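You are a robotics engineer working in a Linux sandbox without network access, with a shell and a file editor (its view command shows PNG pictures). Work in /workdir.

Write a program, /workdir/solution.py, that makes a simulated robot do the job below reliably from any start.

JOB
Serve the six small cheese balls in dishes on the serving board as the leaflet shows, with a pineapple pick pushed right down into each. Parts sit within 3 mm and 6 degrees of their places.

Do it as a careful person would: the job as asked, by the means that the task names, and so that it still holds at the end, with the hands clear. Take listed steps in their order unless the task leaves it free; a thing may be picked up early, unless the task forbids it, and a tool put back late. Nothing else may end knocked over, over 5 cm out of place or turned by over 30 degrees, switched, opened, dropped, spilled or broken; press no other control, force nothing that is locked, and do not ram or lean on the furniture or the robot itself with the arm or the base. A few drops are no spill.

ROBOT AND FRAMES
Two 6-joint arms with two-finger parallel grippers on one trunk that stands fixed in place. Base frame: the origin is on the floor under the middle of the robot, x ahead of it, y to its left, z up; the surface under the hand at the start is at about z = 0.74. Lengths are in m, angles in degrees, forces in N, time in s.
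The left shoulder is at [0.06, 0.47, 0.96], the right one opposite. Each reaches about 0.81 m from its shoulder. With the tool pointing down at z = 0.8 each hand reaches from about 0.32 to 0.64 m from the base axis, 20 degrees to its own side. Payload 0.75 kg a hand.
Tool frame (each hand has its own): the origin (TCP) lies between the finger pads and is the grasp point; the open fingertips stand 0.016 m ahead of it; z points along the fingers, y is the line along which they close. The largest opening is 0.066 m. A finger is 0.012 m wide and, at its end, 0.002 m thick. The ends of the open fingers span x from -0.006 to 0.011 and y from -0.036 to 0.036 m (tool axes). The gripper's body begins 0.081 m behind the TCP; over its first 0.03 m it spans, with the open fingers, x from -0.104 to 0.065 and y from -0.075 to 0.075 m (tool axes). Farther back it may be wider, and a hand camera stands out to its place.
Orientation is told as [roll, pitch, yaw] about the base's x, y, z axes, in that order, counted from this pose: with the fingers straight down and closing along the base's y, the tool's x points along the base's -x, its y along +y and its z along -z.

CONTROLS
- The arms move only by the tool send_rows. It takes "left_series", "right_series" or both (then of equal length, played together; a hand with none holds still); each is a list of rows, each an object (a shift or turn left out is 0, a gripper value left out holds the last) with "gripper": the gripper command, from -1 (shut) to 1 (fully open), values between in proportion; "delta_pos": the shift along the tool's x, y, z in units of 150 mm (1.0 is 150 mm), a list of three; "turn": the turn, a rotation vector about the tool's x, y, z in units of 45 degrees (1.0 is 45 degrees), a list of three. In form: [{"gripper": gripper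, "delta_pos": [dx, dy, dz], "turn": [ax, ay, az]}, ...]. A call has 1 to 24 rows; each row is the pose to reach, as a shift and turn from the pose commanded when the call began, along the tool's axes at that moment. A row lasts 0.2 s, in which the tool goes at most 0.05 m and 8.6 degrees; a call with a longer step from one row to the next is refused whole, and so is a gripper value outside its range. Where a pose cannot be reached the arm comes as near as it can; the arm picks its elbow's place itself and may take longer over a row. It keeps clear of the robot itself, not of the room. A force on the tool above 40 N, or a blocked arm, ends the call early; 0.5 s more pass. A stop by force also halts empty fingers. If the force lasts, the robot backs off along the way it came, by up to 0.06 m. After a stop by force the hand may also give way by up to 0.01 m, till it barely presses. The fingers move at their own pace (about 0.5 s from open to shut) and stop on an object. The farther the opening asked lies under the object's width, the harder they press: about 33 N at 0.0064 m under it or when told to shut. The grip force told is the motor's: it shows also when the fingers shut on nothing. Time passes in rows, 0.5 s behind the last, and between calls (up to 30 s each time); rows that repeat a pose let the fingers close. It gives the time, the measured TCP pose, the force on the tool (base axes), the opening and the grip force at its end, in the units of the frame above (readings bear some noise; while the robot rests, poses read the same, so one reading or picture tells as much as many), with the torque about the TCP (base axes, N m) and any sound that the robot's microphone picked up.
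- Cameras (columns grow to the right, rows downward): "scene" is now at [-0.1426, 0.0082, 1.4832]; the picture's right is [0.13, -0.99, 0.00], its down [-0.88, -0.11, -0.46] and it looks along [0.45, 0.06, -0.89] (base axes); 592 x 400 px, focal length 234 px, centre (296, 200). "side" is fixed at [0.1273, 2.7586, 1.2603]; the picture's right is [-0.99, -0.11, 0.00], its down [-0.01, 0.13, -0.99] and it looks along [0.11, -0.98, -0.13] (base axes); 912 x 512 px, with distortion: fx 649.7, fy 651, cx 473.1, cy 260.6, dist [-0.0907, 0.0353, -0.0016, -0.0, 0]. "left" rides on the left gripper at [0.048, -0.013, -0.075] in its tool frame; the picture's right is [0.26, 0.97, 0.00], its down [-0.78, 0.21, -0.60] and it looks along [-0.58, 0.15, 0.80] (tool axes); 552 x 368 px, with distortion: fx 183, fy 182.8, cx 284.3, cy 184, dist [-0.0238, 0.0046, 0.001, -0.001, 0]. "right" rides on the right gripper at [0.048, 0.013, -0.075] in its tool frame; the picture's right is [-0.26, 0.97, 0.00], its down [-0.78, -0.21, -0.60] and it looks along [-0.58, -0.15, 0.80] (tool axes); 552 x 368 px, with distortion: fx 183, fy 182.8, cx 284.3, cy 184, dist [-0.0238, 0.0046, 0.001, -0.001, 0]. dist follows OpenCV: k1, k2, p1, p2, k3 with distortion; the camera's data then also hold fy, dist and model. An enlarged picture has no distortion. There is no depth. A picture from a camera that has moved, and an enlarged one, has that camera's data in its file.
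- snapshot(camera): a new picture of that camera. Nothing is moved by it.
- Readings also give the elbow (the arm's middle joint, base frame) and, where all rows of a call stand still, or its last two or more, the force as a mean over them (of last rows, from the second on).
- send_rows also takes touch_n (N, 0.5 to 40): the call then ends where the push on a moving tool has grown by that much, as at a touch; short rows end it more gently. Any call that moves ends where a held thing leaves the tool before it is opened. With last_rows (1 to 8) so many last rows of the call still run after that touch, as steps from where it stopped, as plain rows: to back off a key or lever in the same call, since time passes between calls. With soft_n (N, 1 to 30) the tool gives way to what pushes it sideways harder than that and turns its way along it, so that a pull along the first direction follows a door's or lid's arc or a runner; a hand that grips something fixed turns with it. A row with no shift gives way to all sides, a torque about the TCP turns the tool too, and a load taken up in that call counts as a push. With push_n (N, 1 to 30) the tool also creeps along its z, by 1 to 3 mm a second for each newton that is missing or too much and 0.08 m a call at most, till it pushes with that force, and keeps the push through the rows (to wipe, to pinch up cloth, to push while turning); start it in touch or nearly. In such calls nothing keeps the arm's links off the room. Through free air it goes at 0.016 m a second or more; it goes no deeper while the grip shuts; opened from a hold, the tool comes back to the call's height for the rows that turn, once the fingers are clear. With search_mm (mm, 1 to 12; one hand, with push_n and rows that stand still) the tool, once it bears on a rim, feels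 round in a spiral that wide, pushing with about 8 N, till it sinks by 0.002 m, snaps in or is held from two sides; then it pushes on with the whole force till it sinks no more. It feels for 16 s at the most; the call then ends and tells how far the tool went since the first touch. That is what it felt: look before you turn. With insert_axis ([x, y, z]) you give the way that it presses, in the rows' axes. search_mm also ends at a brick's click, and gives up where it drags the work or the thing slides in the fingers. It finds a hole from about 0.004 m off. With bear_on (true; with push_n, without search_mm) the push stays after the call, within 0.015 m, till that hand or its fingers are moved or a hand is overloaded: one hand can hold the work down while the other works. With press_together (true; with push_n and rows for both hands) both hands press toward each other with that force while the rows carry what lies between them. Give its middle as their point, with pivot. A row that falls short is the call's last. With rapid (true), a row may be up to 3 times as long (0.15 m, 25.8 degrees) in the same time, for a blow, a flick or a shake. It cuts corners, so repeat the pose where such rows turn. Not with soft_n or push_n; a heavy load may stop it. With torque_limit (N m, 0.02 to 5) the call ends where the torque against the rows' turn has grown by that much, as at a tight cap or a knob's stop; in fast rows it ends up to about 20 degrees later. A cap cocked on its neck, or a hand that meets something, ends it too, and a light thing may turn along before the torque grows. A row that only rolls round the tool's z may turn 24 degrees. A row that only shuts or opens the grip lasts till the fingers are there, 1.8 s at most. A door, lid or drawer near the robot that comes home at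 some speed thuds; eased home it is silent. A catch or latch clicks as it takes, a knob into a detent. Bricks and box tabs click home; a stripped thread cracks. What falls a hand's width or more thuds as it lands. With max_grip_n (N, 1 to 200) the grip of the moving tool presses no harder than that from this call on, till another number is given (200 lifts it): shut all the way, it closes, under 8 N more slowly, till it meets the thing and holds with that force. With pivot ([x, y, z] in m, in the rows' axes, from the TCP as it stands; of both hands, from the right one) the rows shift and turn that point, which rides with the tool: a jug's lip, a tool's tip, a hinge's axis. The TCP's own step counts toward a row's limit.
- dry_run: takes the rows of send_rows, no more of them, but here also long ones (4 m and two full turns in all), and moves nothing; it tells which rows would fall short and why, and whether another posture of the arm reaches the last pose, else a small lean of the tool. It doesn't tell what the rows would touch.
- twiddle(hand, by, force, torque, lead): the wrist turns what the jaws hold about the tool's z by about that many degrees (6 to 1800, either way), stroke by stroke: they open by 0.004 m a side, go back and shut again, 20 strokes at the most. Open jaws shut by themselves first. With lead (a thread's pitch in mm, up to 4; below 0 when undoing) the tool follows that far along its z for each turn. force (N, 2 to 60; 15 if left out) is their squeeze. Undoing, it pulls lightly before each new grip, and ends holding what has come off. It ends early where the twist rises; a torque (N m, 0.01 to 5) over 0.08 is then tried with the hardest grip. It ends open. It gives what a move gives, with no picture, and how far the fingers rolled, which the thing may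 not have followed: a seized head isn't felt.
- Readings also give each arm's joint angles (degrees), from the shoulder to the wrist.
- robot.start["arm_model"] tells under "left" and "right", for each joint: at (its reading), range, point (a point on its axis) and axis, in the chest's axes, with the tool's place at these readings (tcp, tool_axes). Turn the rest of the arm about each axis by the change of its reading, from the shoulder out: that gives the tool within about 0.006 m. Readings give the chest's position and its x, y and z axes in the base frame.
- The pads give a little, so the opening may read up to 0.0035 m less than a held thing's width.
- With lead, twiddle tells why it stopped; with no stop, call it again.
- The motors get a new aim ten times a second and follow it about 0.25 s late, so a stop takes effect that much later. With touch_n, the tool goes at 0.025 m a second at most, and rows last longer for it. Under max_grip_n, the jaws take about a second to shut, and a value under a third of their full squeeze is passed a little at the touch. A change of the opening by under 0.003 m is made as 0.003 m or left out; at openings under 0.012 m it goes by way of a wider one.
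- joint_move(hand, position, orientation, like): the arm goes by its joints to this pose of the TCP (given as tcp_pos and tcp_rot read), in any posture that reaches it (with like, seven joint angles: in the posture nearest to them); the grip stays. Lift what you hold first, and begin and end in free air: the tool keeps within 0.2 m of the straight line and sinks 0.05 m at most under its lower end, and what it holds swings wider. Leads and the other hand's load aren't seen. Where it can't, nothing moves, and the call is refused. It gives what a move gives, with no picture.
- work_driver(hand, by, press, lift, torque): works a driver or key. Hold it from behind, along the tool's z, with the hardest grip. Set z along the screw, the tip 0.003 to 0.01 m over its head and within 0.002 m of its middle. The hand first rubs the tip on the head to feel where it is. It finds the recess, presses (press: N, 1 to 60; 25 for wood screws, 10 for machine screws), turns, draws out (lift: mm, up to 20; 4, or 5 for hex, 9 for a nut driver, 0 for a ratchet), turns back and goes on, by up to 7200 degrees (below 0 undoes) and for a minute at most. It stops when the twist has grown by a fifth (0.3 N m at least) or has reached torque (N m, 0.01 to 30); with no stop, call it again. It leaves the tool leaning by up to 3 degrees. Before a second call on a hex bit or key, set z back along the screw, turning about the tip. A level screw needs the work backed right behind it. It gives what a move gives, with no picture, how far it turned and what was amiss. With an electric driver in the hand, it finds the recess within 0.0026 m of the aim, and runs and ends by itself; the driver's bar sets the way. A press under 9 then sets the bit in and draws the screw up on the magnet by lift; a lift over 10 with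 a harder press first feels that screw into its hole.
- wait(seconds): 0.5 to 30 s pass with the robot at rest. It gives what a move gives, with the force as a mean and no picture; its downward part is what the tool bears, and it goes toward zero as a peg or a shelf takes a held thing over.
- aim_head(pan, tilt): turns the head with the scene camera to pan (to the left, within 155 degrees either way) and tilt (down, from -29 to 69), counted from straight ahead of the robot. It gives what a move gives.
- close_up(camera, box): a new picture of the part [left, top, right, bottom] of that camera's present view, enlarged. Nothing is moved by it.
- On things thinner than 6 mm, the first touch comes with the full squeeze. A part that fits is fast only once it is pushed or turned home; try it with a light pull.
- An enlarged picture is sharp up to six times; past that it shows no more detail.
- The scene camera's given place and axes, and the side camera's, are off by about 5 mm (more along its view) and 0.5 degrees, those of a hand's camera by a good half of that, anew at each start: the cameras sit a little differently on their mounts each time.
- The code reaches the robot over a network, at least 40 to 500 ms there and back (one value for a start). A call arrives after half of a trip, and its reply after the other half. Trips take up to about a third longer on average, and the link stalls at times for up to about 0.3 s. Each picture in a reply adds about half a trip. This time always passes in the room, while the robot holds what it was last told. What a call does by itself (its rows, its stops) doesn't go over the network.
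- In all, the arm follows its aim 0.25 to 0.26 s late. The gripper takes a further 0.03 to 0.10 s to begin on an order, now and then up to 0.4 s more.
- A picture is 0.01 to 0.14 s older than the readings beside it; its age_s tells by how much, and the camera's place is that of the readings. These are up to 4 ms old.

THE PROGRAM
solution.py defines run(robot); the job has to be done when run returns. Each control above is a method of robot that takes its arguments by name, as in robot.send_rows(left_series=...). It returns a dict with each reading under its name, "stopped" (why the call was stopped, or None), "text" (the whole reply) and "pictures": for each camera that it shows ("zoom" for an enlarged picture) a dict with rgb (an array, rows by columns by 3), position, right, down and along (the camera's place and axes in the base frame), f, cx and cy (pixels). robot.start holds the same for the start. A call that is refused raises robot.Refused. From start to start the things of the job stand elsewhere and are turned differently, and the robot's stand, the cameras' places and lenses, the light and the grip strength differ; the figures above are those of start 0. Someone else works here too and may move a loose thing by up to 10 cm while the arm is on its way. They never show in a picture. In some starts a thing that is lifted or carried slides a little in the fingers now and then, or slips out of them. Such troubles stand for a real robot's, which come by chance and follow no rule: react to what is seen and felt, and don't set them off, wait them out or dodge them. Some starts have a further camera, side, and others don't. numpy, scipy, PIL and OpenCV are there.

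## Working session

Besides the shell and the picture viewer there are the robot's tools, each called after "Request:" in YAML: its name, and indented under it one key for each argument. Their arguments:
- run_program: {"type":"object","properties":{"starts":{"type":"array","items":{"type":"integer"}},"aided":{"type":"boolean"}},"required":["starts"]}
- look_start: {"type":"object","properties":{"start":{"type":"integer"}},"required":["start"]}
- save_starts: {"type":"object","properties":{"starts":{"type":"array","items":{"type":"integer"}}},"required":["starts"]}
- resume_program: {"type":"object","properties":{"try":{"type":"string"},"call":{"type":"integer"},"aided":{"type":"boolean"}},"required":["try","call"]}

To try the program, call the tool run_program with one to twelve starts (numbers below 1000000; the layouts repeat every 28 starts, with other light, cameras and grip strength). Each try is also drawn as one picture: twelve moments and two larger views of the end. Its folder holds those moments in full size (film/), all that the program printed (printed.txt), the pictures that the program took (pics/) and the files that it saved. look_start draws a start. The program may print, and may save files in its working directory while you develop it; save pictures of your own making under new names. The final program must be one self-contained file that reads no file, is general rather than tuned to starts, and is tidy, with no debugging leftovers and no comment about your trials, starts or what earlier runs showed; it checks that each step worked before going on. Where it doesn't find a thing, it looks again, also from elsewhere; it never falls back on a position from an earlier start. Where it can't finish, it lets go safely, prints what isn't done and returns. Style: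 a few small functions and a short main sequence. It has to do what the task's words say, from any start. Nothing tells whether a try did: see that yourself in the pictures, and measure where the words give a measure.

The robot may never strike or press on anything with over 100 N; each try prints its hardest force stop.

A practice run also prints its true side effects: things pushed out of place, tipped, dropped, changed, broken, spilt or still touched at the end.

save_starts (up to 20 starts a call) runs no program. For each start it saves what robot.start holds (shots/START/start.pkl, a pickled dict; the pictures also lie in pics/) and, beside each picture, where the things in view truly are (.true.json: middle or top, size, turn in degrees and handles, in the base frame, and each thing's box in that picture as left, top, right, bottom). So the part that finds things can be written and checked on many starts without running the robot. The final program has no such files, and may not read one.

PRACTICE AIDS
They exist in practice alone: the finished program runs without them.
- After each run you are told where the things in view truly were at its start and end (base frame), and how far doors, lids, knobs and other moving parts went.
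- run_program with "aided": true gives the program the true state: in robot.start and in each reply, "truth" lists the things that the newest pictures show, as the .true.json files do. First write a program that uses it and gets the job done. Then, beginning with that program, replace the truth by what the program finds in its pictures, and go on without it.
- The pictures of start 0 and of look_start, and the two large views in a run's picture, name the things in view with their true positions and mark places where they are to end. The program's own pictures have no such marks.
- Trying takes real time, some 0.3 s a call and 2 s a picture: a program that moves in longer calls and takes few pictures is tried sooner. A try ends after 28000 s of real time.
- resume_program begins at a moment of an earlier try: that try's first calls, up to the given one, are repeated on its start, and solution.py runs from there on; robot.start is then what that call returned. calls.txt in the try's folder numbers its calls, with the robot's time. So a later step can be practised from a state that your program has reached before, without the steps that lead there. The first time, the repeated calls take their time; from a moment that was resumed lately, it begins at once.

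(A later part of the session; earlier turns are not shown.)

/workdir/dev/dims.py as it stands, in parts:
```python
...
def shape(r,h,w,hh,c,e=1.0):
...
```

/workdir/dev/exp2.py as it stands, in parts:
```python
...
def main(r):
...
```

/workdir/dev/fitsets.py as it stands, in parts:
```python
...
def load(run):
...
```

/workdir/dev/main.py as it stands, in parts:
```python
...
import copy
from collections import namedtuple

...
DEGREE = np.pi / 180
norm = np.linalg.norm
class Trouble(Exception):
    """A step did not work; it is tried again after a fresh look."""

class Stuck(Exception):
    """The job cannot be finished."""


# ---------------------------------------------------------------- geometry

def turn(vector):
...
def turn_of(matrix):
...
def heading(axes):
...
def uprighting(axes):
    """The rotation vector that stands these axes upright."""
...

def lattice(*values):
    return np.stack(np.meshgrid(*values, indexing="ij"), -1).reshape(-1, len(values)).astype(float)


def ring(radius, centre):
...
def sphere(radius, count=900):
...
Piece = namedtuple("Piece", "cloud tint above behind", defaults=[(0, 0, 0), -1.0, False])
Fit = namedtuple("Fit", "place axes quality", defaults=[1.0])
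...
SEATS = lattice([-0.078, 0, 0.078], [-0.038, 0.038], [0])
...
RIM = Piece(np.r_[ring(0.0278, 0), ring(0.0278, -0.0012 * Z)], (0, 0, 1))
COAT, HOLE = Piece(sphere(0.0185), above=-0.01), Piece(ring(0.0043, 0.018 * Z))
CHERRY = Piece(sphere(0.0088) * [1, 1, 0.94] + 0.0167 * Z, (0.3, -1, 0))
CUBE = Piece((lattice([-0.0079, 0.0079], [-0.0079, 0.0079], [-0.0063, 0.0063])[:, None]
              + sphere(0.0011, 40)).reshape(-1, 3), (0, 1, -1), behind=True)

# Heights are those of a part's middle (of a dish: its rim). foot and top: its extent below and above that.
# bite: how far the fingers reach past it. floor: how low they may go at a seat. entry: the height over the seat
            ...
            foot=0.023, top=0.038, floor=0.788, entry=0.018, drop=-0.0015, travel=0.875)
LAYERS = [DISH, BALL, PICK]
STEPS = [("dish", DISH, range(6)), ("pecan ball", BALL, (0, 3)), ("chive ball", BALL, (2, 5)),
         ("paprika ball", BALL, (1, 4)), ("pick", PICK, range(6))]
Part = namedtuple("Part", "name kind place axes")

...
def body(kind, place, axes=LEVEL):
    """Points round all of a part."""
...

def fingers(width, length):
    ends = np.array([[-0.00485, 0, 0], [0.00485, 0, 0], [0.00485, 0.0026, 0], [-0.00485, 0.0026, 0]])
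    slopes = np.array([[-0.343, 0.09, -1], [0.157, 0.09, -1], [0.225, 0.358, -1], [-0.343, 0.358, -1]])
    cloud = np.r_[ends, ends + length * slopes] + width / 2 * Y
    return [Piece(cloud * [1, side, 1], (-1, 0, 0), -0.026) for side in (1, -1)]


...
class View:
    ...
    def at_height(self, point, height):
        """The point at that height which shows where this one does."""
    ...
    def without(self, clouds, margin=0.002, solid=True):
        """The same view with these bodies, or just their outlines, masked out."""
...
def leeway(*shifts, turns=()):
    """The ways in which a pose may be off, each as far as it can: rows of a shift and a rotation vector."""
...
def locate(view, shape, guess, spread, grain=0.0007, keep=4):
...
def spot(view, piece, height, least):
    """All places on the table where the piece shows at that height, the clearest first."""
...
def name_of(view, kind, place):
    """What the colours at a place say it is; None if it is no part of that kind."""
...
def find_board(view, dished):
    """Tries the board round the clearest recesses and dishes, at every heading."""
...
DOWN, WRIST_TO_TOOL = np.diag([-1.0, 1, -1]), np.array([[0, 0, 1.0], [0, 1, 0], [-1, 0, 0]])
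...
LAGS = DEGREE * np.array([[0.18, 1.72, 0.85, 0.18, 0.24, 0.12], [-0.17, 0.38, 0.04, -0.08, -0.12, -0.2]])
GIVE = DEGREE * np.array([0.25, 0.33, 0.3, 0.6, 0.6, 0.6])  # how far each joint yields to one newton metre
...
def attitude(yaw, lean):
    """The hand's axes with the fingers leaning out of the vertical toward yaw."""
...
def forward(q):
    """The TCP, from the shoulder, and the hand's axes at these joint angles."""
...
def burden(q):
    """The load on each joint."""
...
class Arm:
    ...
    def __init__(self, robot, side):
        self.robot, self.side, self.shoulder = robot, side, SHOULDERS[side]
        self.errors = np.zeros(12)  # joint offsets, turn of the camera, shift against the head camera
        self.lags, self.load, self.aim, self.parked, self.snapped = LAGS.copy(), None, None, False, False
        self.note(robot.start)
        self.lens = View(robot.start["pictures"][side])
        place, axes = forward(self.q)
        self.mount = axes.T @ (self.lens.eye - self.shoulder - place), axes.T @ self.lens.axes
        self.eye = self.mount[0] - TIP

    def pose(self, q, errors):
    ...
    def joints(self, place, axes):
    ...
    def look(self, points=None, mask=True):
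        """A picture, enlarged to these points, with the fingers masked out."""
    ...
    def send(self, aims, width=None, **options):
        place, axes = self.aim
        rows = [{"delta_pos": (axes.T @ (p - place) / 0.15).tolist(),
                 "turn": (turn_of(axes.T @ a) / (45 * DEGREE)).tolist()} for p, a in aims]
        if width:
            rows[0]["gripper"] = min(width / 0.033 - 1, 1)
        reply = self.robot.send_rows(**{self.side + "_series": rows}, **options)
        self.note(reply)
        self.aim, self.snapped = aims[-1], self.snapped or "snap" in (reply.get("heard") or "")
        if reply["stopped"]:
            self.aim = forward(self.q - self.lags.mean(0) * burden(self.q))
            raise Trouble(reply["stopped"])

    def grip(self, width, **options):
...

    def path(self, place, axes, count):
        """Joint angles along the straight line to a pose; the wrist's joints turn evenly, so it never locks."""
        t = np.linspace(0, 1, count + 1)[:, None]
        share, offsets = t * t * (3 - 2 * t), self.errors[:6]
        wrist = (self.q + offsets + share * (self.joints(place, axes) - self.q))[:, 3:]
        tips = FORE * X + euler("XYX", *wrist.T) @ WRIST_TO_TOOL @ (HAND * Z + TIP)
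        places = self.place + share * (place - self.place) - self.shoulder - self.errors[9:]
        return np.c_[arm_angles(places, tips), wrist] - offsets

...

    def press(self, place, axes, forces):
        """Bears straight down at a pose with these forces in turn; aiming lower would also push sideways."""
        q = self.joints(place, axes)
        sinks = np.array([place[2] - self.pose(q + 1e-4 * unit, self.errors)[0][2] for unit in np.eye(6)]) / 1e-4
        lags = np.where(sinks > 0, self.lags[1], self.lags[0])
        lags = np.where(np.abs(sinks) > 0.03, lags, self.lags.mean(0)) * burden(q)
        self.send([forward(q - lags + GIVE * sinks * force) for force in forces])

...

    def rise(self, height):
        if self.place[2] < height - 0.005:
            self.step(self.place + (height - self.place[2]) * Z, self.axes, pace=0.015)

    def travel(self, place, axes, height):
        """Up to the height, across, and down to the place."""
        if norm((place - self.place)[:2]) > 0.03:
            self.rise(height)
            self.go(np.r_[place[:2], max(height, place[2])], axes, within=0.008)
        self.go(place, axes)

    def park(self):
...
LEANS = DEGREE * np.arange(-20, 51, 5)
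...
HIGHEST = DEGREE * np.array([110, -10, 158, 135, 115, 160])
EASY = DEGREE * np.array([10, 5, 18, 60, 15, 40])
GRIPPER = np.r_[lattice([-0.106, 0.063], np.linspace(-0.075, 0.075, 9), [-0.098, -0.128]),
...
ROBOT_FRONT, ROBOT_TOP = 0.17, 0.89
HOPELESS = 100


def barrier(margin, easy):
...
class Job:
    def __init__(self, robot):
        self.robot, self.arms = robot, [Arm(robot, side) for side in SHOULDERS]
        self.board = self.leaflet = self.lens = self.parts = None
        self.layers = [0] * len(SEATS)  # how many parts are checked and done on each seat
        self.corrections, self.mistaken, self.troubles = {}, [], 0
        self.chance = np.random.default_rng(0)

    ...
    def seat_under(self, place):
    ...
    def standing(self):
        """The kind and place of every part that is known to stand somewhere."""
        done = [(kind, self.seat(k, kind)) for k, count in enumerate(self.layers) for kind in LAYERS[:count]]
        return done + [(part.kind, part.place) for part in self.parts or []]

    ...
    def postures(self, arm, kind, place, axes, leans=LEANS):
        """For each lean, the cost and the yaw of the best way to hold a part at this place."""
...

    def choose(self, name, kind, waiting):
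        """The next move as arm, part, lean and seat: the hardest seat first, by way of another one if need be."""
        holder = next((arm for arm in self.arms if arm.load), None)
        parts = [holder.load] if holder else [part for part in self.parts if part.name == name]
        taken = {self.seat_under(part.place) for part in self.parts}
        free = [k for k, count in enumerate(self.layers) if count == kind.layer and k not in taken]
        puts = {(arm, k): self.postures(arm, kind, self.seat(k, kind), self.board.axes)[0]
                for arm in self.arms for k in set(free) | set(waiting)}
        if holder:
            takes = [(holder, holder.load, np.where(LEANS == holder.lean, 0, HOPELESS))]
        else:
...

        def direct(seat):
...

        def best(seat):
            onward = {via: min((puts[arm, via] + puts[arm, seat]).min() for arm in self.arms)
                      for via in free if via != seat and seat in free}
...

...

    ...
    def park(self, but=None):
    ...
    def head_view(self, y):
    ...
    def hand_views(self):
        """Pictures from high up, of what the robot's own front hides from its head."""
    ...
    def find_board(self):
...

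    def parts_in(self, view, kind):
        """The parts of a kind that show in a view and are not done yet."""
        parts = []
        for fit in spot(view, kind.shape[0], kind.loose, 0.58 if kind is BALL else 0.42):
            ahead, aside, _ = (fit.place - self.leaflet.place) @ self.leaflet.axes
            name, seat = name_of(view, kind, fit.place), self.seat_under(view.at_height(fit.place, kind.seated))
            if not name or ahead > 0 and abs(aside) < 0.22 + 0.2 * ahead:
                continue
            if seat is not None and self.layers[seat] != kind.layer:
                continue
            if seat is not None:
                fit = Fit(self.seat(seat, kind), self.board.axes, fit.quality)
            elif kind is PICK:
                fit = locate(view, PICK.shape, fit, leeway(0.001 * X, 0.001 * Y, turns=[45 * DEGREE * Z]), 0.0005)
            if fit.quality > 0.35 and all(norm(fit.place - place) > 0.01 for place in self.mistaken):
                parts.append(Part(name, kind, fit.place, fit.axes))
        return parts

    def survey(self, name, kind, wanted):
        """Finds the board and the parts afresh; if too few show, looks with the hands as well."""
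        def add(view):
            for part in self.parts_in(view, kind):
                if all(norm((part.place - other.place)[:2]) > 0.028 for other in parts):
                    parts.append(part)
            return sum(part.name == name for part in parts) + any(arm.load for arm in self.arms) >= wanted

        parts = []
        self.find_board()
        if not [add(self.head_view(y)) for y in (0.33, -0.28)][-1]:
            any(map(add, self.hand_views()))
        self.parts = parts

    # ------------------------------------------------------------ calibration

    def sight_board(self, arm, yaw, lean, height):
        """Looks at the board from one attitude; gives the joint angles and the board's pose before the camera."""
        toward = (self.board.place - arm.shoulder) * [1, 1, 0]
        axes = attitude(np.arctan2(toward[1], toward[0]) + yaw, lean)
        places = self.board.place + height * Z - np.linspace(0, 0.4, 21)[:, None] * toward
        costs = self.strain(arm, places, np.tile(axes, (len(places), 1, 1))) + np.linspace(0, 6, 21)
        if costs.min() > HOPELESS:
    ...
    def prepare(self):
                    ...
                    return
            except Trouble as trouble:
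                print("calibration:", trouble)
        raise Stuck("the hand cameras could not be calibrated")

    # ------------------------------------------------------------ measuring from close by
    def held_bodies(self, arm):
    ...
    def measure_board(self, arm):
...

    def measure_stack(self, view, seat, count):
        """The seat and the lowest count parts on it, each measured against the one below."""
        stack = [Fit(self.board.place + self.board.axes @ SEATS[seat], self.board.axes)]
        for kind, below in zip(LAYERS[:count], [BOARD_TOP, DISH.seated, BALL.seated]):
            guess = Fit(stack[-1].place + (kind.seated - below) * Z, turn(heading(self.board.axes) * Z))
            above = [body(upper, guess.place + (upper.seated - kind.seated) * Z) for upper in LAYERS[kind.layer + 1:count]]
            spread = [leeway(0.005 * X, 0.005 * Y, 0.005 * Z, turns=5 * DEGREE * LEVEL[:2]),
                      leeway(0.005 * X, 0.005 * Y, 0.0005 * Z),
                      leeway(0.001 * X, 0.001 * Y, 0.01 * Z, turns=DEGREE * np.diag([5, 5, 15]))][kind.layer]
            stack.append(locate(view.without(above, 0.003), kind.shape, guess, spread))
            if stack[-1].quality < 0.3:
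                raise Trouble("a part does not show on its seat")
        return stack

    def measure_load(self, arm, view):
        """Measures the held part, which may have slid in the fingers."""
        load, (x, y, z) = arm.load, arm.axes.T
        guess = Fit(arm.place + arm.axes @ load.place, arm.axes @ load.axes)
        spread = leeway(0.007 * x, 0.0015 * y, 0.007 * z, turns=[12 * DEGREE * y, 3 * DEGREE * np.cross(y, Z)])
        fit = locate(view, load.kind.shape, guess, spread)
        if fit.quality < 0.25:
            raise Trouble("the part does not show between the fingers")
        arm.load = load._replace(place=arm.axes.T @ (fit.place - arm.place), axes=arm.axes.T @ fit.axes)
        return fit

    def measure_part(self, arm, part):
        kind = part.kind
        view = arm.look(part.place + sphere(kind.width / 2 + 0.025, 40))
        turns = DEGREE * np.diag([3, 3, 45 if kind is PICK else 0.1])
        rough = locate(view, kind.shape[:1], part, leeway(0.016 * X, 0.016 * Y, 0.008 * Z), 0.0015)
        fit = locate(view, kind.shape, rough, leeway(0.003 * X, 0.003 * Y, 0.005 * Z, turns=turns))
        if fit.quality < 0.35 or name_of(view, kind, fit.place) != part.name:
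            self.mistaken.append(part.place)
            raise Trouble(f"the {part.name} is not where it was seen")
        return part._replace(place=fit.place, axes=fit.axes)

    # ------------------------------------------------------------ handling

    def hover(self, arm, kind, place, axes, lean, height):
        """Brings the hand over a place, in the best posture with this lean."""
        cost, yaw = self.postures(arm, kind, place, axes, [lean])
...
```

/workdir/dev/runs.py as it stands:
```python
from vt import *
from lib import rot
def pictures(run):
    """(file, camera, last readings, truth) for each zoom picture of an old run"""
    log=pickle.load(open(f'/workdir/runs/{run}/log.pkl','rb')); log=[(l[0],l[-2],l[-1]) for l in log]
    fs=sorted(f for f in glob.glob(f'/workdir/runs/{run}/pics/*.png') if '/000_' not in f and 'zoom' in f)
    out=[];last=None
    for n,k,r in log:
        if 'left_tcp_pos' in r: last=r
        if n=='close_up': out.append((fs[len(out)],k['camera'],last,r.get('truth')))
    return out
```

View /workdir/pics/m.png

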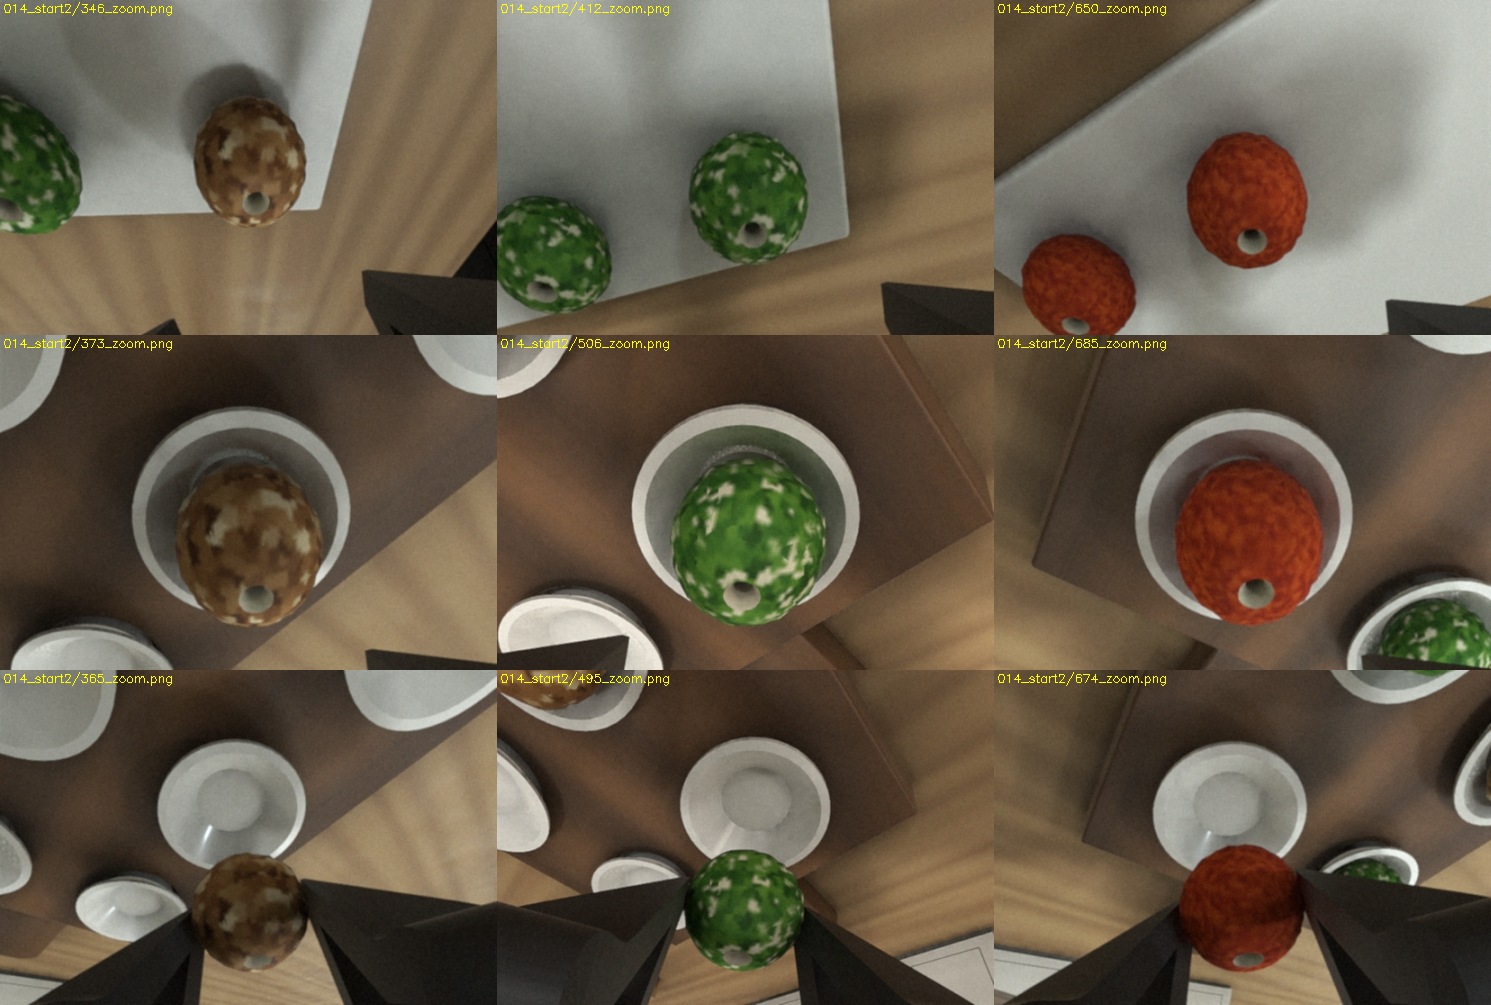

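```bash
cd /workdir; cp dev/main.py dev/main_v1.py; python3 - <<'E'
s=open('dev/main.py').read()
def rep(a,b,n=1):
    global s
    assert s.count(a)==n,(a,s.count(a)); s=s.replace(a,b)
def between(a,b,new):
    global s
    i=s.index(a); j=s.index(b,i) if b else len(s); s=s[:i]+new+s[j:]
between('# Heights are those of a part','LAYERS = [','''# Heights are those of a part's middle (of a dish: its rim). rise: how far that lies over the one below it. foot and
# top: its extent below and above that. bite: how far the fingers reach past it. floor: how low they may go at a seat.
# entry: a height over the seat at which the part is still free. travel: the fingertips' height on the way.
Kind = namedtuple("Kind", "layer shape width opening squeeze bite loose seated rise foot top floor entry travel")
DISH = Kind(0, [RIM], width=0.055, opening=0.066, squeeze=8, bite=0.009, loose=0.758, seated=0.769, rise=0.011,
            foot=0.018, top=0.0, floor=0.7595, entry=0.012, travel=0.805)
BALL = Kind(1, [COAT, HOLE], width=0.037, opening=0.043, squeeze=4, bite=0.005, loose=0.760, seated=0.773, rise=0.004,
            foot=0.014, top=0.018, floor=0.7685, entry=0.008, travel=0.825)
PICK = Kind(2, [CHERRY, CUBE], width=0.018, opening=0.030, squeeze=15, bite=0.003, loose=0.7675, seated=0.7975,
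            rise=0.0245, foot=0.023, top=0.038, floor=0.788, entry=0.022, travel=0.875)
''')
rep('''def lattice(''','''def twist(axes, others):
    """The smallest turn about the vertical that makes these axes square with the others."""
    return (heading(others) - heading(axes) + np.pi / 4) % (np.pi / 2) - np.pi / 4


def lattice(''')
rep('Piece(ring(0.0043, 0.018 * Z))','Piece(ring(0.0043, 0.018 * Z), (0, 0, 1))')
rep('Part = namedtuple("Part", "name kind place axes")','Part = namedtuple("Part", "name kind place axes quality", defaults=[1.0])')
rep('''        self.lags, self.load, self.aim, self.parked, self.snapped = LAGS.copy(), None, None, False, False
''','''        self.lags, self.aim, self.parked, self.snapped = LAGS.copy(), None, False, False
        self.load = self.lean = self.source = None  # the held part in the hand's frame, its upright lean, its origin
''')
rep('''        if reply["stopped"]:
            self.aim =''','''        if self.load and ("left the tool" in (reply["stopped"] or "") or self.width < self.load.kind.width - 0.005):
            self.load, reply["stopped"] = None, reply["stopped"] or "the part has slipped out"
        if reply["stopped"]:
            self.aim =''')
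between('    def press(self','    def rise(','''    def press(self, place, axes, force):
        """Bears straight down at a pose with that force; aiming lower would also push sideways."""
        q = self.joints(place, axes)
        sinks = np.array([place[2] - self.pose(q + 1e-4 * unit, self.errors)[0][2] for unit in np.eye(6)]) / 1e-4
        lags = np.where(sinks > 0, self.lags[1], self.lags[0])
        lags = np.where(np.abs(sinks) > 0.03, lags, self.lags.mean(0)) * burden(q)
        self.send([forward(q - lags + GIVE * sinks * force * share) for share in (0.6, 0.7, 0.8, 0.9, 1, 1)])

    def go(self, place, axes, within=0.003, tries=4, **options):
        """Moves until the readings are within that distance of the place, or twice that in height."""
        for _ in range(tries):
            aligned = norm(turn_of(self.axes.T @ axes)) < DEGREE
            if aligned and norm((place - self.place) * [1, 1, 0.5]) < within:
                return
            self.step(place, self.axes if aligned else axes, **options)
        if norm(place - self.place) > 2 * within + 0.004:
            raise Trouble("the hand does not get there")

''')
rep('''            self.go(np.r_[place[:2], max(height, place[2])], axes, within=0.008)
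        self.go(place, axes)''','''            self.step(np.r_[place[:2], max(height, place[2])], axes)
        self.go(place, axes, within=0.004)''')
rep('EASY = DEGREE * np.array([10, 5, 18, 60, 15, 40])','EASY = DEGREE * np.array([10, 5, 28, 60, 15, 40])')
rep('''        self.board = self.leaflet = self.lens = self.parts = None
        self.layers = [0] * len(SEATS)  # how many parts are checked and done on each seat
        self.corrections, self.mistaken, self.troubles = {}, [], 0
''','''        self.board = self.leaflet = self.lens = None
        self.layers = [0] * len(SEATS)  # how many parts are checked and done on each seat
        self.parts = []  # the other parts as last seen, the surest first
        self.checks, self.absences, self.snapped = Counter(), Counter(), set()
        self.mistaken, self.troubles = [], 0
''')
rep('from collections import namedtuple','from collections import Counter, namedtuple')
rep('for part in self.parts or []]','for part in self.parts]')
between('    def choose(self','        def best(seat)','''    def holder(self):
        return next((arm for arm in self.arms if arm.load), None)

    def choose(self, name, kind, waiting):
        """The next move as arm, part, lean, seat and goal: the hardest seat first, by way of another if need be."""
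        holder, taken = self.holder(), {self.seat_under(part.place) for part in self.parts}
        free = [k for k, count in enumerate(self.layers) if count == kind.layer and k not in taken]
        puts = {(arm, k): self.postures(arm, kind, self.seat(k, kind), self.board.axes)[0]
                for arm in self.arms for k in set(free) | set(waiting)}
        if holder:
            takes = [(holder, holder.load, None, np.where(LEANS == holder.lean, 0, HOPELESS))]
        else:
            takes = [(arm, part, self.seat_under(part.place), self.postures(arm, kind, part.place, part.axes)[0])
                     for arm in self.arms for part in [part for part in self.parts if part.name == name][:len(waiting)]]

        def direct(seat):
            moves = [((cost + puts[arm, seat]).min(), arm, part, LEANS[(cost + puts[arm, seat]).argmin()], seat)
                     for arm, part, origin, cost in takes
                     if origin == seat or seat in free and (origin, kind.layer) not in self.checks]
            return min(moves, key=lambda move: move[0], default=(HOPELESS,))

''')
between('    def parts_in(self','    # ------------------------------------------------------------ calibration','''    def parts_in(self, view, kind):
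        """The parts of a kind that show in a view and are not done yet."""
        parts = []
        for fit in spot(view, kind.shape[0], kind.loose, 0.58 if kind is BALL else 0.42):
            ahead, aside, _ = (fit.place - self.leaflet.place) @ self.leaflet.axes
            name, raised = name_of(view, kind, fit.place), view.at_height(fit.place, kind.seated)
            seat = self.seat_under(raised)
            if not name or ahead > 0 and abs(aside) < 0.22 + 0.2 * ahead:
                continue
            if seat is not None and self.layers[seat] != kind.layer:
                continue
            if seat is not None:
                fit = Fit(self.seat(seat, kind), self.board.axes, fit.quality)
            elif kind is PICK:
                fit = locate(view, PICK.shape, fit, leeway(0.001 * X, 0.001 * Y, turns=[45 * DEGREE * Z]), 0.0005)
            elif np.all(np.abs((raised - self.board.place) @ self.board.axes) < [0.13, 0.085, 1]):
                fit = fit._replace(place=raised)
            quality = fit.quality - 0.25 * sum(norm(fit.place - place) < 0.01 for place in self.mistaken)
            if quality > 0.35:
                parts.append(Part(name, kind, fit.place, fit.axes, quality))
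        return parts

    def knows(self, name):
        return self.holder() or any(part.name == name for part in self.parts)

    def survey(self, name, kind):
        """Finds the board and the parts afresh; if none shows, looks with the hands as well."""
        def add(view):
            for part in self.parts_in(view, kind):
                if all(norm((part.place - other.place)[:2]) > 0.028 for other in self.parts):
                    self.parts.append(part)
            self.parts.sort(key=lambda part: -part.quality)
            return self.knows(name)

        self.parts = []
        self.find_board()
        if not [add(self.head_view(y)) for y in (0.33, -0.28)][-1] and not any(map(add, self.hand_views())):
            self.mistaken = []
            raise Trouble(f"no {name} is found")

''')
between('    def measure_stack(self',None,'''    def measure_stack(self, view, seat, count):
        """The seat and the lowest count parts on it, each measured against the one below."""
        stack = [Fit(self.board.place + self.board.axes @ SEATS[seat], self.board.axes)]
        for kind in LAYERS[:count]:
            guess = Fit(stack[-1].place + kind.rise * Z, turn(heading(self.board.axes) * Z))
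            above = [body(upper, guess.place + (upper.seated - kind.seated) * Z) for upper in LAYERS[kind.layer + 1:count]]
            clear = view.without(above, 0.003).without([ring(0.0243, stack[-1].place)] * (kind is BALL), 0.0008, False)
            spread = [leeway(0.005 * X, 0.005 * Y, 0.005 * Z, turns=5 * DEGREE * LEVEL[:2]),
                      leeway(0.006 * X, 0.006 * Y, 0.0005 * Z),
                      leeway(0.001 * X, 0.001 * Y, 0.01 * Z, turns=DEGREE * np.diag([5, 5, 15]))][kind.layer]
            stack.append(locate(clear, kind.shape, guess, spread))
            if stack[-1].quality < 0.3:
                self.absences[seat] += 1
                if self.absences[seat] > 1:
                    self.layers[seat], self.absences[seat] = min(self.layers[seat], kind.layer), 0
                raise Trouble("a part does not show on its seat")
        return stack

    def measure_seat(self, arm, seat, kind):
        """The stack on a seat, up to the part of this kind."""
        self.measure_board(arm)
        view = arm.look(np.r_[self.seat(seat, kind) + sphere(0.03, 40), self.seat(seat, DISH) + sphere(0.036, 40)])
        return self.measure_stack(view, seat, kind.layer + 1)

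    def measure_load(self, arm, view):
        """Measures the held part, which may have slid in the fingers."""
        load, (x, y, z) = arm.load, arm.axes.T
        guess = Fit(arm.place + arm.axes @ load.place, arm.axes @ load.axes)
        turns = [] if load.kind is BALL else [12 * DEGREE * y, 3 * DEGREE * np.cross(y, Z)]
        fit = locate(view, load.kind.shape, guess, leeway(0.007 * x, 0.0015 * y, 0.007 * z, turns=turns))
        if fit.quality < 0.25:
            raise Trouble("the part does not show between the fingers")
        arm.load = load._replace(place=arm.axes.T @ (fit.place - arm.place), axes=arm.axes.T @ fit.axes)
        return fit

    def measure_part(self, arm, part):
        kind = part.kind
        view = arm.look(part.place + sphere(kind.width / 2 + 0.025, 40))
        turns = DEGREE * np.diag([[15, 15, 0.1], [3, 3, 0.1], [3, 3, 45]][kind.layer])
        rough = locate(view, kind.shape[:1], part, leeway(0.016 * X, 0.016 * Y, 0.008 * Z), 0.0015)
        fit = locate(view, kind.shape, rough, leeway(0.003 * X, 0.003 * Y, 0.005 * Z, turns=turns))
        if fit.quality < 0.35 or name_of(view, kind, fit.place) != part.name:
            self.mistaken.append(part.place)
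            raise Trouble(f"the {part.name} is not where it was seen")
        return fit

    # ------------------------------------------------------------ handling

    def hover(self, arm, kind, place, axes, lean, height):
        """Brings the hand over a place, in the best posture with this lean."""
        cost, yaw = self.postures(arm, kind, place, axes, [lean])
        if cost[0] > HOPELESS:
            raise Trouble("the place is out of reach")
        hand = attitude(yaw[0], lean)
        self.park(but=arm)
        arm.travel(place + kind.bite * hand[:, 2] + height * Z, hand, kind.travel)
        return hand

    def grasp(self, arm, part, lean):
        """Measures a part from above and closes the fingers on it; gives it, last, with the stack under it."""
        kind, seat = part.kind, self.seat_under(part.place)
        hand = self.hover(arm, kind, part.place, part.axes, lean, 0.06)
        arm.grip(kind.opening + 0.01 * (kind is BALL and seat is None))
        stack = [self.measure_part(arm, part)] if seat is None or kind is DISH else self.measure_seat(arm, seat, kind)
        seen = stack[-1]
        if kind is PICK:
            hand = turn(twist(hand @ DOWN, seen.axes) * Z) @ hand
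        tips = seen.place + kind.bite * hand[:, 2]
        if seat is not None:
            tips[2] = max(tips[2], seen.place[2] + kind.floor - kind.seated + 0.005 * abs(np.sin(lean)))
        arm.go(tips + (kind.top + 0.014) * Z, hand, within=0.002)
        arm.go(tips, hand, within=0.0012, tries=3, pace=0.012, free=seat is None)
        arm.grip(0.001, max_grip_n=kind.squeeze)
        if abs(arm.width - kind.width + 0.0005) > 0.003:
            raise Trouble(f"the fingers missed the {part.name}")
        centred = seen.place - arm.axes[:, 1] * ((seen.place - arm.place) @ arm.axes[:, 1])
        return stack[:-1] + [Fit(centred, turn(heading(arm.axes @ DOWN) * Z))]

    def take(self, arm, part, lean):
        held = self.grasp(arm, part, lean)[-1]
        self.parts = [other for other in self.parts if other is not part]
        arm.load = part._replace(place=arm.axes.T @ (held.place - arm.place), axes=arm.axes.T @ held.axes)
        arm.lean, arm.source = lean, (arm.place, arm.axes)
        arm.rise(arm.place[2] + part.kind.foot + 0.01)

    def aim(self, arm, seat):
        """Holds the load upright and square over a seat; gives it, last, with the stack under it."""
        kind = arm.load.kind
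        hand = self.hover(arm, kind, self.seat(seat, kind), self.board.axes, arm.lean, kind.travel - kind.seated + 0.005)
        self.measure_board(arm)
        goal = self.seat(seat, kind)
        for _ in range(3):
            arm.go(goal + 0.04 * Z - hand @ arm.load.place, hand)
            view = arm.look(np.r_[goal + sphere(0.036, 40) - 0.015 * kind.layer * Z, arm.place + sphere(0.033, 40)])
            held = self.measure_load(arm, view)
            spin = uprighting(held.axes) + (kind is PICK) * twist(held.axes, self.board.axes) * Z
            if norm(spin) < 3 * DEGREE:
                break
            hand = turn(spin) @ arm.axes
        return self.measure_stack(view.without(self.held_bodies(arm)), seat, kind.layer) + [held]

    def put(self, arm, seat, final):
        part, (*stack, held) = arm.load, self.aim(arm, seat)
        kind, hand, offset = part.kind, arm.axes, held.place - arm.place
        home = home_of(kind, stack)
        mouth = np.r_[stack[-1].place[:2], home[2]] if kind is PICK else home
        start = mouth + (kind.entry - kind.foot) * Z + kind.foot * held.axes[:, 2] - offset
        arm.go(start, hand, within=0.001, tries=5, pace=0.012)
        if kind is PICK:
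            arm.snapped = False
            arm.step(start - 0.016 * Z, hand, pace=0.006, free=False)
            if arm.place[2] > start[2] - 0.011:
                raise Trouble("the pick misses the hole")
            arm.load = None
        if kind is PICK and final:
            self.push_home(arm, seat, home - offset, hand)
        self.set_down(arm, kind, home - offset + 0.002 * (kind is PICK and not final) * Z, hand, home)
        self.parts.insert(0, part._replace(place=self.seat(seat, kind), axes=self.board.axes))
        if kind is PICK and arm.snapped:
            self.snapped.add(seat)
            self.checks[seat, kind.layer] += 0

    def push_home(self, arm, seat, tips, hand):
        """Pushes the pick in the fingers down, harder and harder, until it snaps into the ball."""
        arm.go(tips + 0.002 * Z, hand, within=0.0012, tries=2, pace=0.006, free=False)
        for force in (3, 6, 10, 15, 20, 25):
            if arm.snapped or arm.place[2] < tips[2] - 0.004:
                break
            if 2 * force > PICK.squeeze:
                arm.grip(0.001, max_grip_n=2 * force)
            arm.press(tips + 0.001 * Z, hand, force)
        if arm.snapped:
            self.snapped.add(seat)

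    def set_down(self, arm, kind, tips, hand, home):
        """Centres the part in the fingers just over its seat, and lets go."""
        lowest = home[2] + kind.floor - kind.seated + 0.005 * norm(hand[:2, 2])
        arm.go(np.r_[tips[:2], max(tips[2] + 0.001, lowest)], hand, within=0.0014 if kind is DISH else 0.0009,
               pace=0.006, free=False)
        arm.let_go(min(kind.opening, kind.width + 0.007))

    def adjust(self, arm, part, lean, seat):
        """Sets a ball or a pick right without lifting it off its seat."""
        *stack, held = self.grasp(arm, part, lean)
        spin = turn((part.kind is PICK) * twist(held.axes, self.board.axes) * Z)
        home, hand = home_of(part.kind, stack), spin @ arm.axes
        tips = home - spin @ (held.place - arm.place)
        if part.kind is PICK:
            arm.snapped = seat in self.snapped
            self.push_home(arm, seat, tips, hand)
        self.set_down(arm, part.kind, tips, hand, home)

    def put_back(self, arm):
        """Returns the held part to where it was taken from."""
        kind, (place, axes) = arm.load.kind, arm.source
        self.park(but=arm)
        arm.travel(place + 0.03 * Z, axes, kind.travel)
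        arm.go(place + 0.028 * Z, axes, within=0.001)
        arm.step(place + 0.002 * Z, axes, pace=0.006, free=False)
        arm.let_go(kind.opening)
        self.parts = []

    def check(self, arm, seat, kind):
        """Measures the part on a seat, and counts it as done if it sits well."""
        *stack, part = self.measure_seat(arm, seat, kind)
        aside = max(norm((part.place - fit.place)[:2]) for fit in stack[:2])
        high = part.place[2] - stack[-1].place[2] - kind.rise
        tilt = max(norm(uprighting(part.axes)), abs(twist(part.axes, self.board.axes)))
        misfit = max(aside / (0.0045 if kind is DISH else 0.003), high / 0.004, tilt / (6 * DEGREE))
        self.checks[seat, kind.layer] += 1
        tries = self.checks[seat, kind.layer]
        if misfit < min(0.6 + 0.1 * tries, 1) and (kind is not PICK or seat in self.snapped or tries > 2):
            self.layers[seat], self.troubles, self.absences[seat] = self.layers[seat] + 1, 0, 0
            self.parts = [other for other in self.parts if self.seat_under(other.place) != seat]
        return misfit

    def recover(self):
        """Gets the hands clear after a trouble; a part that keeps giving trouble is put back."""
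        self.troubles, self.parts = self.troubles + 1, []
        for arm in self.arms:
            if arm.load and self.troubles % 3 == 0:
                self.put_back(arm)
            elif not arm.load and not arm.parked:
                arm.let_go(arm.width + 0.007)
        self.park()

    def next_step(self):
        """The first step of the leaflet that is not done, with its open seats."""
        for name, kind, seats in STEPS:
            waiting = [seat for seat in seats if self.layers[seat] == kind.layer]
            if waiting:
                return name, kind, waiting

    def advance(self, name, kind, waiting):
        """Makes one move toward finishing a step."""
        if self.holder() and self.holder().load.name != name:
            self.put_back(self.holder())
        if not self.parts or not self.knows(name):
            self.survey(name, kind)
        arm, part, lean, seat, goal = self.choose(name, kind, waiting)
        if not arm.load and kind is not DISH and self.seat_under(part.place) == seat:
            self.adjust(arm, part, lean, seat)
        else:
            if not arm.load:
                self.take(arm, part, lean)
            self.put(arm, seat, seat == goal)
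        if seat == goal:
            self.check(arm, seat, kind)

    def serve(self):
        for _ in range(MOST_MOVES):
            step = self.next_step()
            if not step or self.troubles > MOST_TROUBLES:
                return
            try:
                self.advance(*step)
            except (Trouble, self.robot.Refused) as trouble:
                print(f"{step[0]}: {trouble}")
                with suppress(Trouble, self.robot.Refused):
                    self.recover()

    def leave(self):
        """Ends with empty hands, out of the way."""
        if self.holder():
            with suppress(Trouble, self.robot.Refused):
                self.put_back(self.holder())
        with suppress(Trouble, self.robot.Refused):
            self.park()


def run(robot):
    job = Job(robot)
    if job.prepare():
        job.serve()
    job.leave()
    step = job.next_step()
    print(f"Not done: {step[0]} on {len(step[2])} seats, and what follows." if step else "All six are served.")
''')
rep('''    def path(self, place''','''    def let_go(self, width):
        self.load = None
        self.grip(width)
        self.rise(self.place[2] + 0.045)

    def path(self, place''')
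rep('''def fingers(width''','''def home_of(kind, stack):
    """Where a part belongs on a measured stack: between the middles of the recess and the dish."""
    return np.r_[np.mean([fit.place[:2] for fit in stack[:2]], axis=0), stack[-1].place[2] + kind.rise]


def fingers(width''')
rep('''class Stuck(Exception):
    """The job cannot be finished."""


''','')
rep('''                    return
            except Trouble as trouble:
                print("calibration:", trouble)
        raise Stuck("the hand cameras could not be calibrated")''','''                    return True
            except (Trouble, self.robot.Refused) as trouble:
                print("calibration:", trouble)
        return False''')
rep('HOPELESS = 100\n','HOPELESS = 100\nMOST_MOVES, MOST_TROUBLES = 60, 7  # in all; in a row\n')
rep('from collections import Counter, namedtuple\n','from collections import Counter, namedtuple\nfrom contextlib import suppress\n')
open('dev/main.py','w').write(s)
E
cat > solution.py <<'E'
import sys; sys.path.insert(0,'/workdir/dev')
import harness
def run(robot): harness.run(robot)
E
python3 -c "
import sys; sys.path.insert(0,'dev'); import harness"; cat dev/t5.py; nproc
```

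```text
from runs import *
from main import *
import harness
from layouts import layout
# kinematics self test
rng=np.random.default_rng(0)
class R: start=pickle.load(open('/workdir/shots/0/start.pkl','rb'))
job=Job(R); a=job.arms[0]; a.errors=rng.normal(size=12)*ERROR_SIZES; a.note(R.start)
P=a.path(np.array([.4,.3,.8]),attitude(.3,.3),4); print([a.pose(q,a.errors)[0]*1000 for q in P], a.place*1000, np.degrees(turn_of(a.pose(P[-1],a.errors)[1].T@attitude(.3,.3))))
for s in (35,110,37):
    z=sorted(glob.glob(f'/workdir/runs/013_start{s}/pics/*zoom.png')); t=time.time()
    b=find_board(View(pic(z[2])),[]); print(b.place*1000,np.degrees(heading(b.axes)),b.quality,time.time()-t)
    job.board=b; job.leaflet=locate(View(pic(z[0])), [LEAFLET], Fit(np.array([0.67, 0.02, TABLE]), LEVEL),leeway(0.15 * X, 0.1 * Y, turns=[12 * DEGREE * Z]), 0.008); print(job.leaflet.place*100,job.leaflet.quality)
    for kind,fs in ((DISH,(1,4,5)),(BALL,(3,5,6)),(PICK,(3,5,6))):
        t=time.time(); print([(p.name[:5],*(p.place[:2]*100).round().tolist(),round(np.degrees(heading(p.axes)))) for f in fs for p in job.parts_in(View(pic(z[f])),kind)],round(time.time()-t,1))
2
```

```bash
cd /workdir; python3 - <<'E'
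s=open('dev/main.py').read()
s=s.replace('''            self.snapped.add(seat)
            self.checks[seat, kind.layer] += 0
''','''            self.snapped.add(seat)
''').replace('''                     if origin == seat or seat in free and (origin, kind.layer) not in self.checks]''','''                     if origin == seat or seat in free and origin not in staying]''').replace('''        puts = {(arm, k)''','''        staying = self.snapped | {k for k, layer in self.checks if layer == kind.layer}
        puts = {(arm, k)''')
open('dev/main.py','w').write(s)
E
```

```text
(no output)
```

Request:
run_program:
  starts: [2,8,19,5]
  aided: true

```text
start 2: the program ran to its end; ended at 1884 s after 918 calls; force stops 0; side effects: none; picture: runs/019_start2/film.png
truly, at the start (base frame, m): serving board middle [0.45, 0.07, 0.749], turned 0.0 degrees; tasting dish middle [0.286, 0.372, 0.749], turned -61.0 degrees; pecan cheese ball middle [0.327, -0.2, 0.762], turned -91.0 degrees; tasting dish middle [0.288, 0.215, 0.749], turned 163.0 degrees; chive cheese ball middle [0.399, -0.202, 0.762], turned -91.0 degrees; tasting dish middle [0.406, 0.443, 0.749], turned 170.0 degrees; paprika cheese ball middle [0.326, -0.268, 0.762], turned -91.0 degrees; tasting dish middle [0.404, 0.294, 0.749], turned -5.0 degrees; paprika cheese ball middle [0.324, -0.336, 0.762], turned -91.0 degrees; tasting dish middle [0.507, 0.427, 0.749], turned -107.0 degrees; pecan cheese ball middle [0.396, -0.338, 0.762], turned -91.0 degrees; tasting dish middle [0.591, 0.21, 0.749], turned -29.0 degrees; chive cheese ball middle [0.398, -0.27, 0.762], turned -91.0 degrees; pineapple pick middle [0.558, -0.113, 0.775], turned -101.0 degrees; pineapple pick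 middle [0.549, -0.158, 0.775], turned -101.0 degrees; pineapple pick middle [0.54, -0.202, 0.775], turned -101.0 degrees
truly, at the end (base frame, m): serving board middle [0.45, 0.071, 0.749], turned 0.0 degrees; tasting dish middle [0.498, 0.107, 0.76], turned -22.0 degrees; pecan cheese ball middle [0.42, 0.108, 0.775], turned -137.0 degrees; tasting dish middle [0.498, 0.032, 0.76], turned -146.0 degrees; chive cheese ball middle [0.418, 0.034, 0.775], turned -34.0 degrees; tasting dish middle [0.42, 0.107, 0.76], turned 74.0 degrees; paprika cheese ball middle [0.497, 0.03, 0.775], turned -25.0 degrees; tasting dish middle [0.421, 0.034, 0.76], turned 12.0 degrees; paprika cheese ball middle [0.341, 0.108, 0.775], turned -117.0 degrees; tasting dish middle [0.343, 0.032, 0.76], turned 166.0 degrees; pecan cheese ball middle [0.342, 0.032, 0.775], turned 14.0 degrees; tasting dish middle [0.341, 0.108, 0.76], turned -79.0 degrees; chive cheese ball middle [0.498, 0.106, 0.775], turned 15.0 degrees; pineapple pick middle [0.418, 0.034, 0.805], turned -89.0 degrees; pineapple pick middle [0.342, 0.032, 0.805], turned 0.0 degrees; pineapple pick middle [0.341, 0.108, 0.805], turned 0.0 degrees

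start 8: the program ran to its end; ended at 1915 s after 972 calls; force stops 0; side effects: none; picture: runs/019_start8/film.png
truly, at the start (base frame, m): serving board middle [0.502, 0.052, 0.749], turned -34.0 degrees; tasting dish middle [0.421, 0.411, 0.749], turned 61.0 degrees; pecan cheese ball middle [0.453, -0.199, 0.762], turned -116.0 degrees; tasting dish middle [0.41, 0.289, 0.749], turned 132.0 degrees; chive cheese ball middle [0.517, -0.231, 0.762], turned -116.0 degrees; tasting dish middle [0.529, 0.419, 0.749], turned -157.0 degrees; paprika cheese ball middle [0.422, -0.26, 0.762], turned -116.0 degrees; tasting dish middle [0.515, 0.304, 0.749], turned -92.0 degrees; paprika cheese ball middle [0.392, -0.321, 0.762], turned -116.0 degrees; tasting dish middle [0.746, 0.291, 0.749], turned -159.0 degrees; pecan cheese ball middle [0.457, -0.353, 0.762], turned -116.0 degrees; tasting dish middle [0.628, 0.322, 0.749], turned 58.0 degrees; chive cheese ball middle [0.487, -0.292, 0.762], turned -116.0 degrees; pineapple pick middle [0.651, -0.156, 0.775], turned -101.0 degrees; pineapple pick middle [0.643, -0.2, 0.775], turned -101.0 degrees; pineapple pick middle [0.634, -0.245, 0.775], turned -101.0 degrees
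truly, at the end (base frame, m): serving board middle [0.502, 0.052, 0.749], turned -34.0 degrees; tasting dish middle [0.455, 0.037, 0.76], turned 53.0 degrees; pecan cheese ball middle [0.391, 0.08, 0.775], turned -63.0 degrees; tasting dish middle [0.432, 0.143, 0.76], turned 147.0 degrees; chive cheese ball middle [0.454, 0.038, 0.775], turned -61.0 degrees; tasting dish middle [0.392, 0.08, 0.76], turned -180.0 degrees; paprika cheese ball middle [0.433, 0.144, 0.775], turned -96.0 degrees; tasting dish middle [0.562, 0.057, 0.76], turned -84.0 degrees; paprika cheese ball middle [0.522, -0.005, 0.775], turned -45.0 degrees; tasting dish middle [0.498, 0.1, 0.76], turned 134.0 degrees; pecan cheese ball middle [0.499, 0.101, 0.775], turned -27.0 degrees; tasting dish middle [0.521, -0.005, 0.76], turned 45.0 degrees; chive cheese ball middle [0.562, 0.059, 0.775], turned -148.0 degrees; pineapple pick middle [0.433, 0.144, 0.805], turned -35.0 degrees; pineapple pick middle [0.499, 0.101, 0.805], turned -35.0 degrees; pineapple pick middle [0.391, 0.08, 0.805], turned -125.0 degrees

start 19: the program ran to its end; ended at 384 s after 200 calls; force stops 0; side effects: none; picture: runs/019_start19/film.png
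truly, at the start (base frame, m): serving board middle [0.356, 0.037, 0.749], turned 6.0 degrees; tasting dish middle [0.264, 0.316, 0.749], turned 173.0 degrees; pecan cheese ball middle [0.324, -0.269, 0.762], turned -100.0 degrees; tasting dish middle [0.224, 0.186, 0.749], turned 110.0 degrees; chive cheese ball middle [0.395, -0.282, 0.762], turned -100.0 degrees; tasting dish middle [0.351, 0.349, 0.749], turned -52.0 degrees; paprika cheese ball middle [0.312, -0.336, 0.762], turned -100.0 degrees; tasting dish middle [0.412, 0.192, 0.749], turned 169.0 degrees; paprika cheese ball middle [0.3, -0.403, 0.762], turned -100.0 degrees; tasting dish middle [0.492, 0.399, 0.749], turned -76.0 degrees; pecan cheese ball middle [0.371, -0.416, 0.762], turned -100.0 degrees; tasting dish middle [0.499, 0.219, 0.749], turned -1.0 degrees; chive cheese ball middle [0.383, -0.349, 0.762], turned -100.0 degrees; pineapple pick middle [0.491, -0.177, 0.775], turned -80.0 degrees; pineapple pick middle [0.498, -0.221, 0.775], turned -80.0 degrees; pineapple pick middle [0.506, -0.266, 0.775], turned -80.0 degrees
truly, at the end (base frame, m): serving board middle [0.356, 0.037, 0.749], turned 6.0 degrees; tasting dish middle [0.407, 0.006, 0.76], turned -144.0 degrees; pecan cheese ball middle [0.324, -0.269, 0.762], turned -100.0 degrees; tasting dish middle [0.224, 0.186, 0.749], turned 110.0 degrees; chive cheese ball middle [0.395, -0.282, 0.762], turned -100.0 degrees; tasting dish middle [0.4, 0.081, 0.76], turned -129.0 degrees; paprika cheese ball middle [0.312, -0.336, 0.762], turned -100.0 degrees; tasting dish middle [0.255, -0.013, 0.76], turned 87.0 degrees; paprika cheese ball middle [0.3, -0.403, 0.762], turned -100.0 degrees; tasting dish middle [0.322,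 0.072, 0.76], turned -177.0 degrees; pecan cheese ball middle [0.371, -0.416, 0.762], turned -100.0 degrees; tasting dish middle [0.245, 0.064, 0.76], turned -108.0 degrees; chive cheese ball middle [0.383, -0.349, 0.762], turned -100.0 degrees; pineapple pick middle [0.491, -0.177, 0.775], turned -80.0 degrees; pineapple pick middle [0.498, -0.221, 0.775], turned -80.0 degrees; pineapple pick middle [0.506, -0.266, 0.775], turned -80.0 degrees

start 5: the program ran to its end; ended at 1403 s after 710 calls; force stops 0; side effects: none; picture: runs/019_start5/film.png
truly, at the start (base frame, m): serving board middle [0.424, 0.062, 0.749], turned -170.0 degrees; tasting dish middle [0.273, 0.393, 0.749], turned -89.0 degrees; pecan cheese ball middle [0.299, -0.176, 0.762], turned -65.0 degrees; tasting dish middle [0.326, 0.296, 0.749], turned -91.0 degrees; chive cheese ball middle [0.364, -0.146, 0.762], turned -65.0 degrees; tasting dish middle [0.495, 0.484, 0.749], turned 50.0 degrees; paprika cheese ball middle [0.327, -0.237, 0.762], turned -65.0 degrees; tasting dish middle [0.4, 0.248, 0.749], turned -95.0 degrees; paprika cheese ball middle [0.355, -0.299, 0.762], turned -65.0 degrees; tasting dish middle [0.542, 0.368, 0.749], turned -97.0 degrees; pecan cheese ball middle [0.421, -0.269, 0.762], turned -65.0 degrees; tasting dish middle [0.541, 0.283, 0.749], turned -84.0 degrees; chive cheese ball middle [0.393, -0.208, 0.762], turned -65.0 degrees; pineapple pick middle [0.525, -0.134, 0.775], turned -83.0 degrees; pineapple pick middle [0.53, -0.179, 0.775], turned -83.0 degrees; pineapple pick middle [0.535, -0.223, 0.775], turned -83.0 degrees
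truly, at the end (base frame, m): serving board middle [0.424, 0.063, 0.749], turned -171.0 degrees; tasting dish middle [0.46, 0.03, 0.76], turned -41.0 degrees; pecan cheese ball middle [0.525, 0.12, 0.775], turned -68.0 degrees; tasting dish middle [0.383, 0.017, 0.76], turned -121.0 degrees; chive cheese ball middle [0.448, 0.109, 0.775], turned -76.0 degrees; tasting dish middle [0.525, 0.118, 0.76], turned -30.0 degrees; paprika cheese ball middle [0.537, 0.045, 0.775], turned -108.0 degrees; tasting dish middle [0.449, 0.107, 0.76], turned -59.0 degrees; paprika cheese ball middle [0.371, 0.093, 0.775], turned 15.0 degrees; tasting dish middle [0.37, 0.092, 0.76], turned -178.0 degrees; pecan cheese ball middle [0.458, 0.03, 0.775], turned -2.0 degrees; tasting dish middle [0.536, 0.043, 0.76], turned -71.0 degrees; chive cheese ball middle [0.383, 0.017, 0.775], turned 43.0 degrees; pineapple pick middle [0.383, 0.017, 0.805], turned 9.0 degrees; pineapple pick middle [0.371, 0.093, 0.805], turned 10.0 degrees; pineapple pick middle [0.458, 0.03, 0.805], turned -81.0 degrees
```

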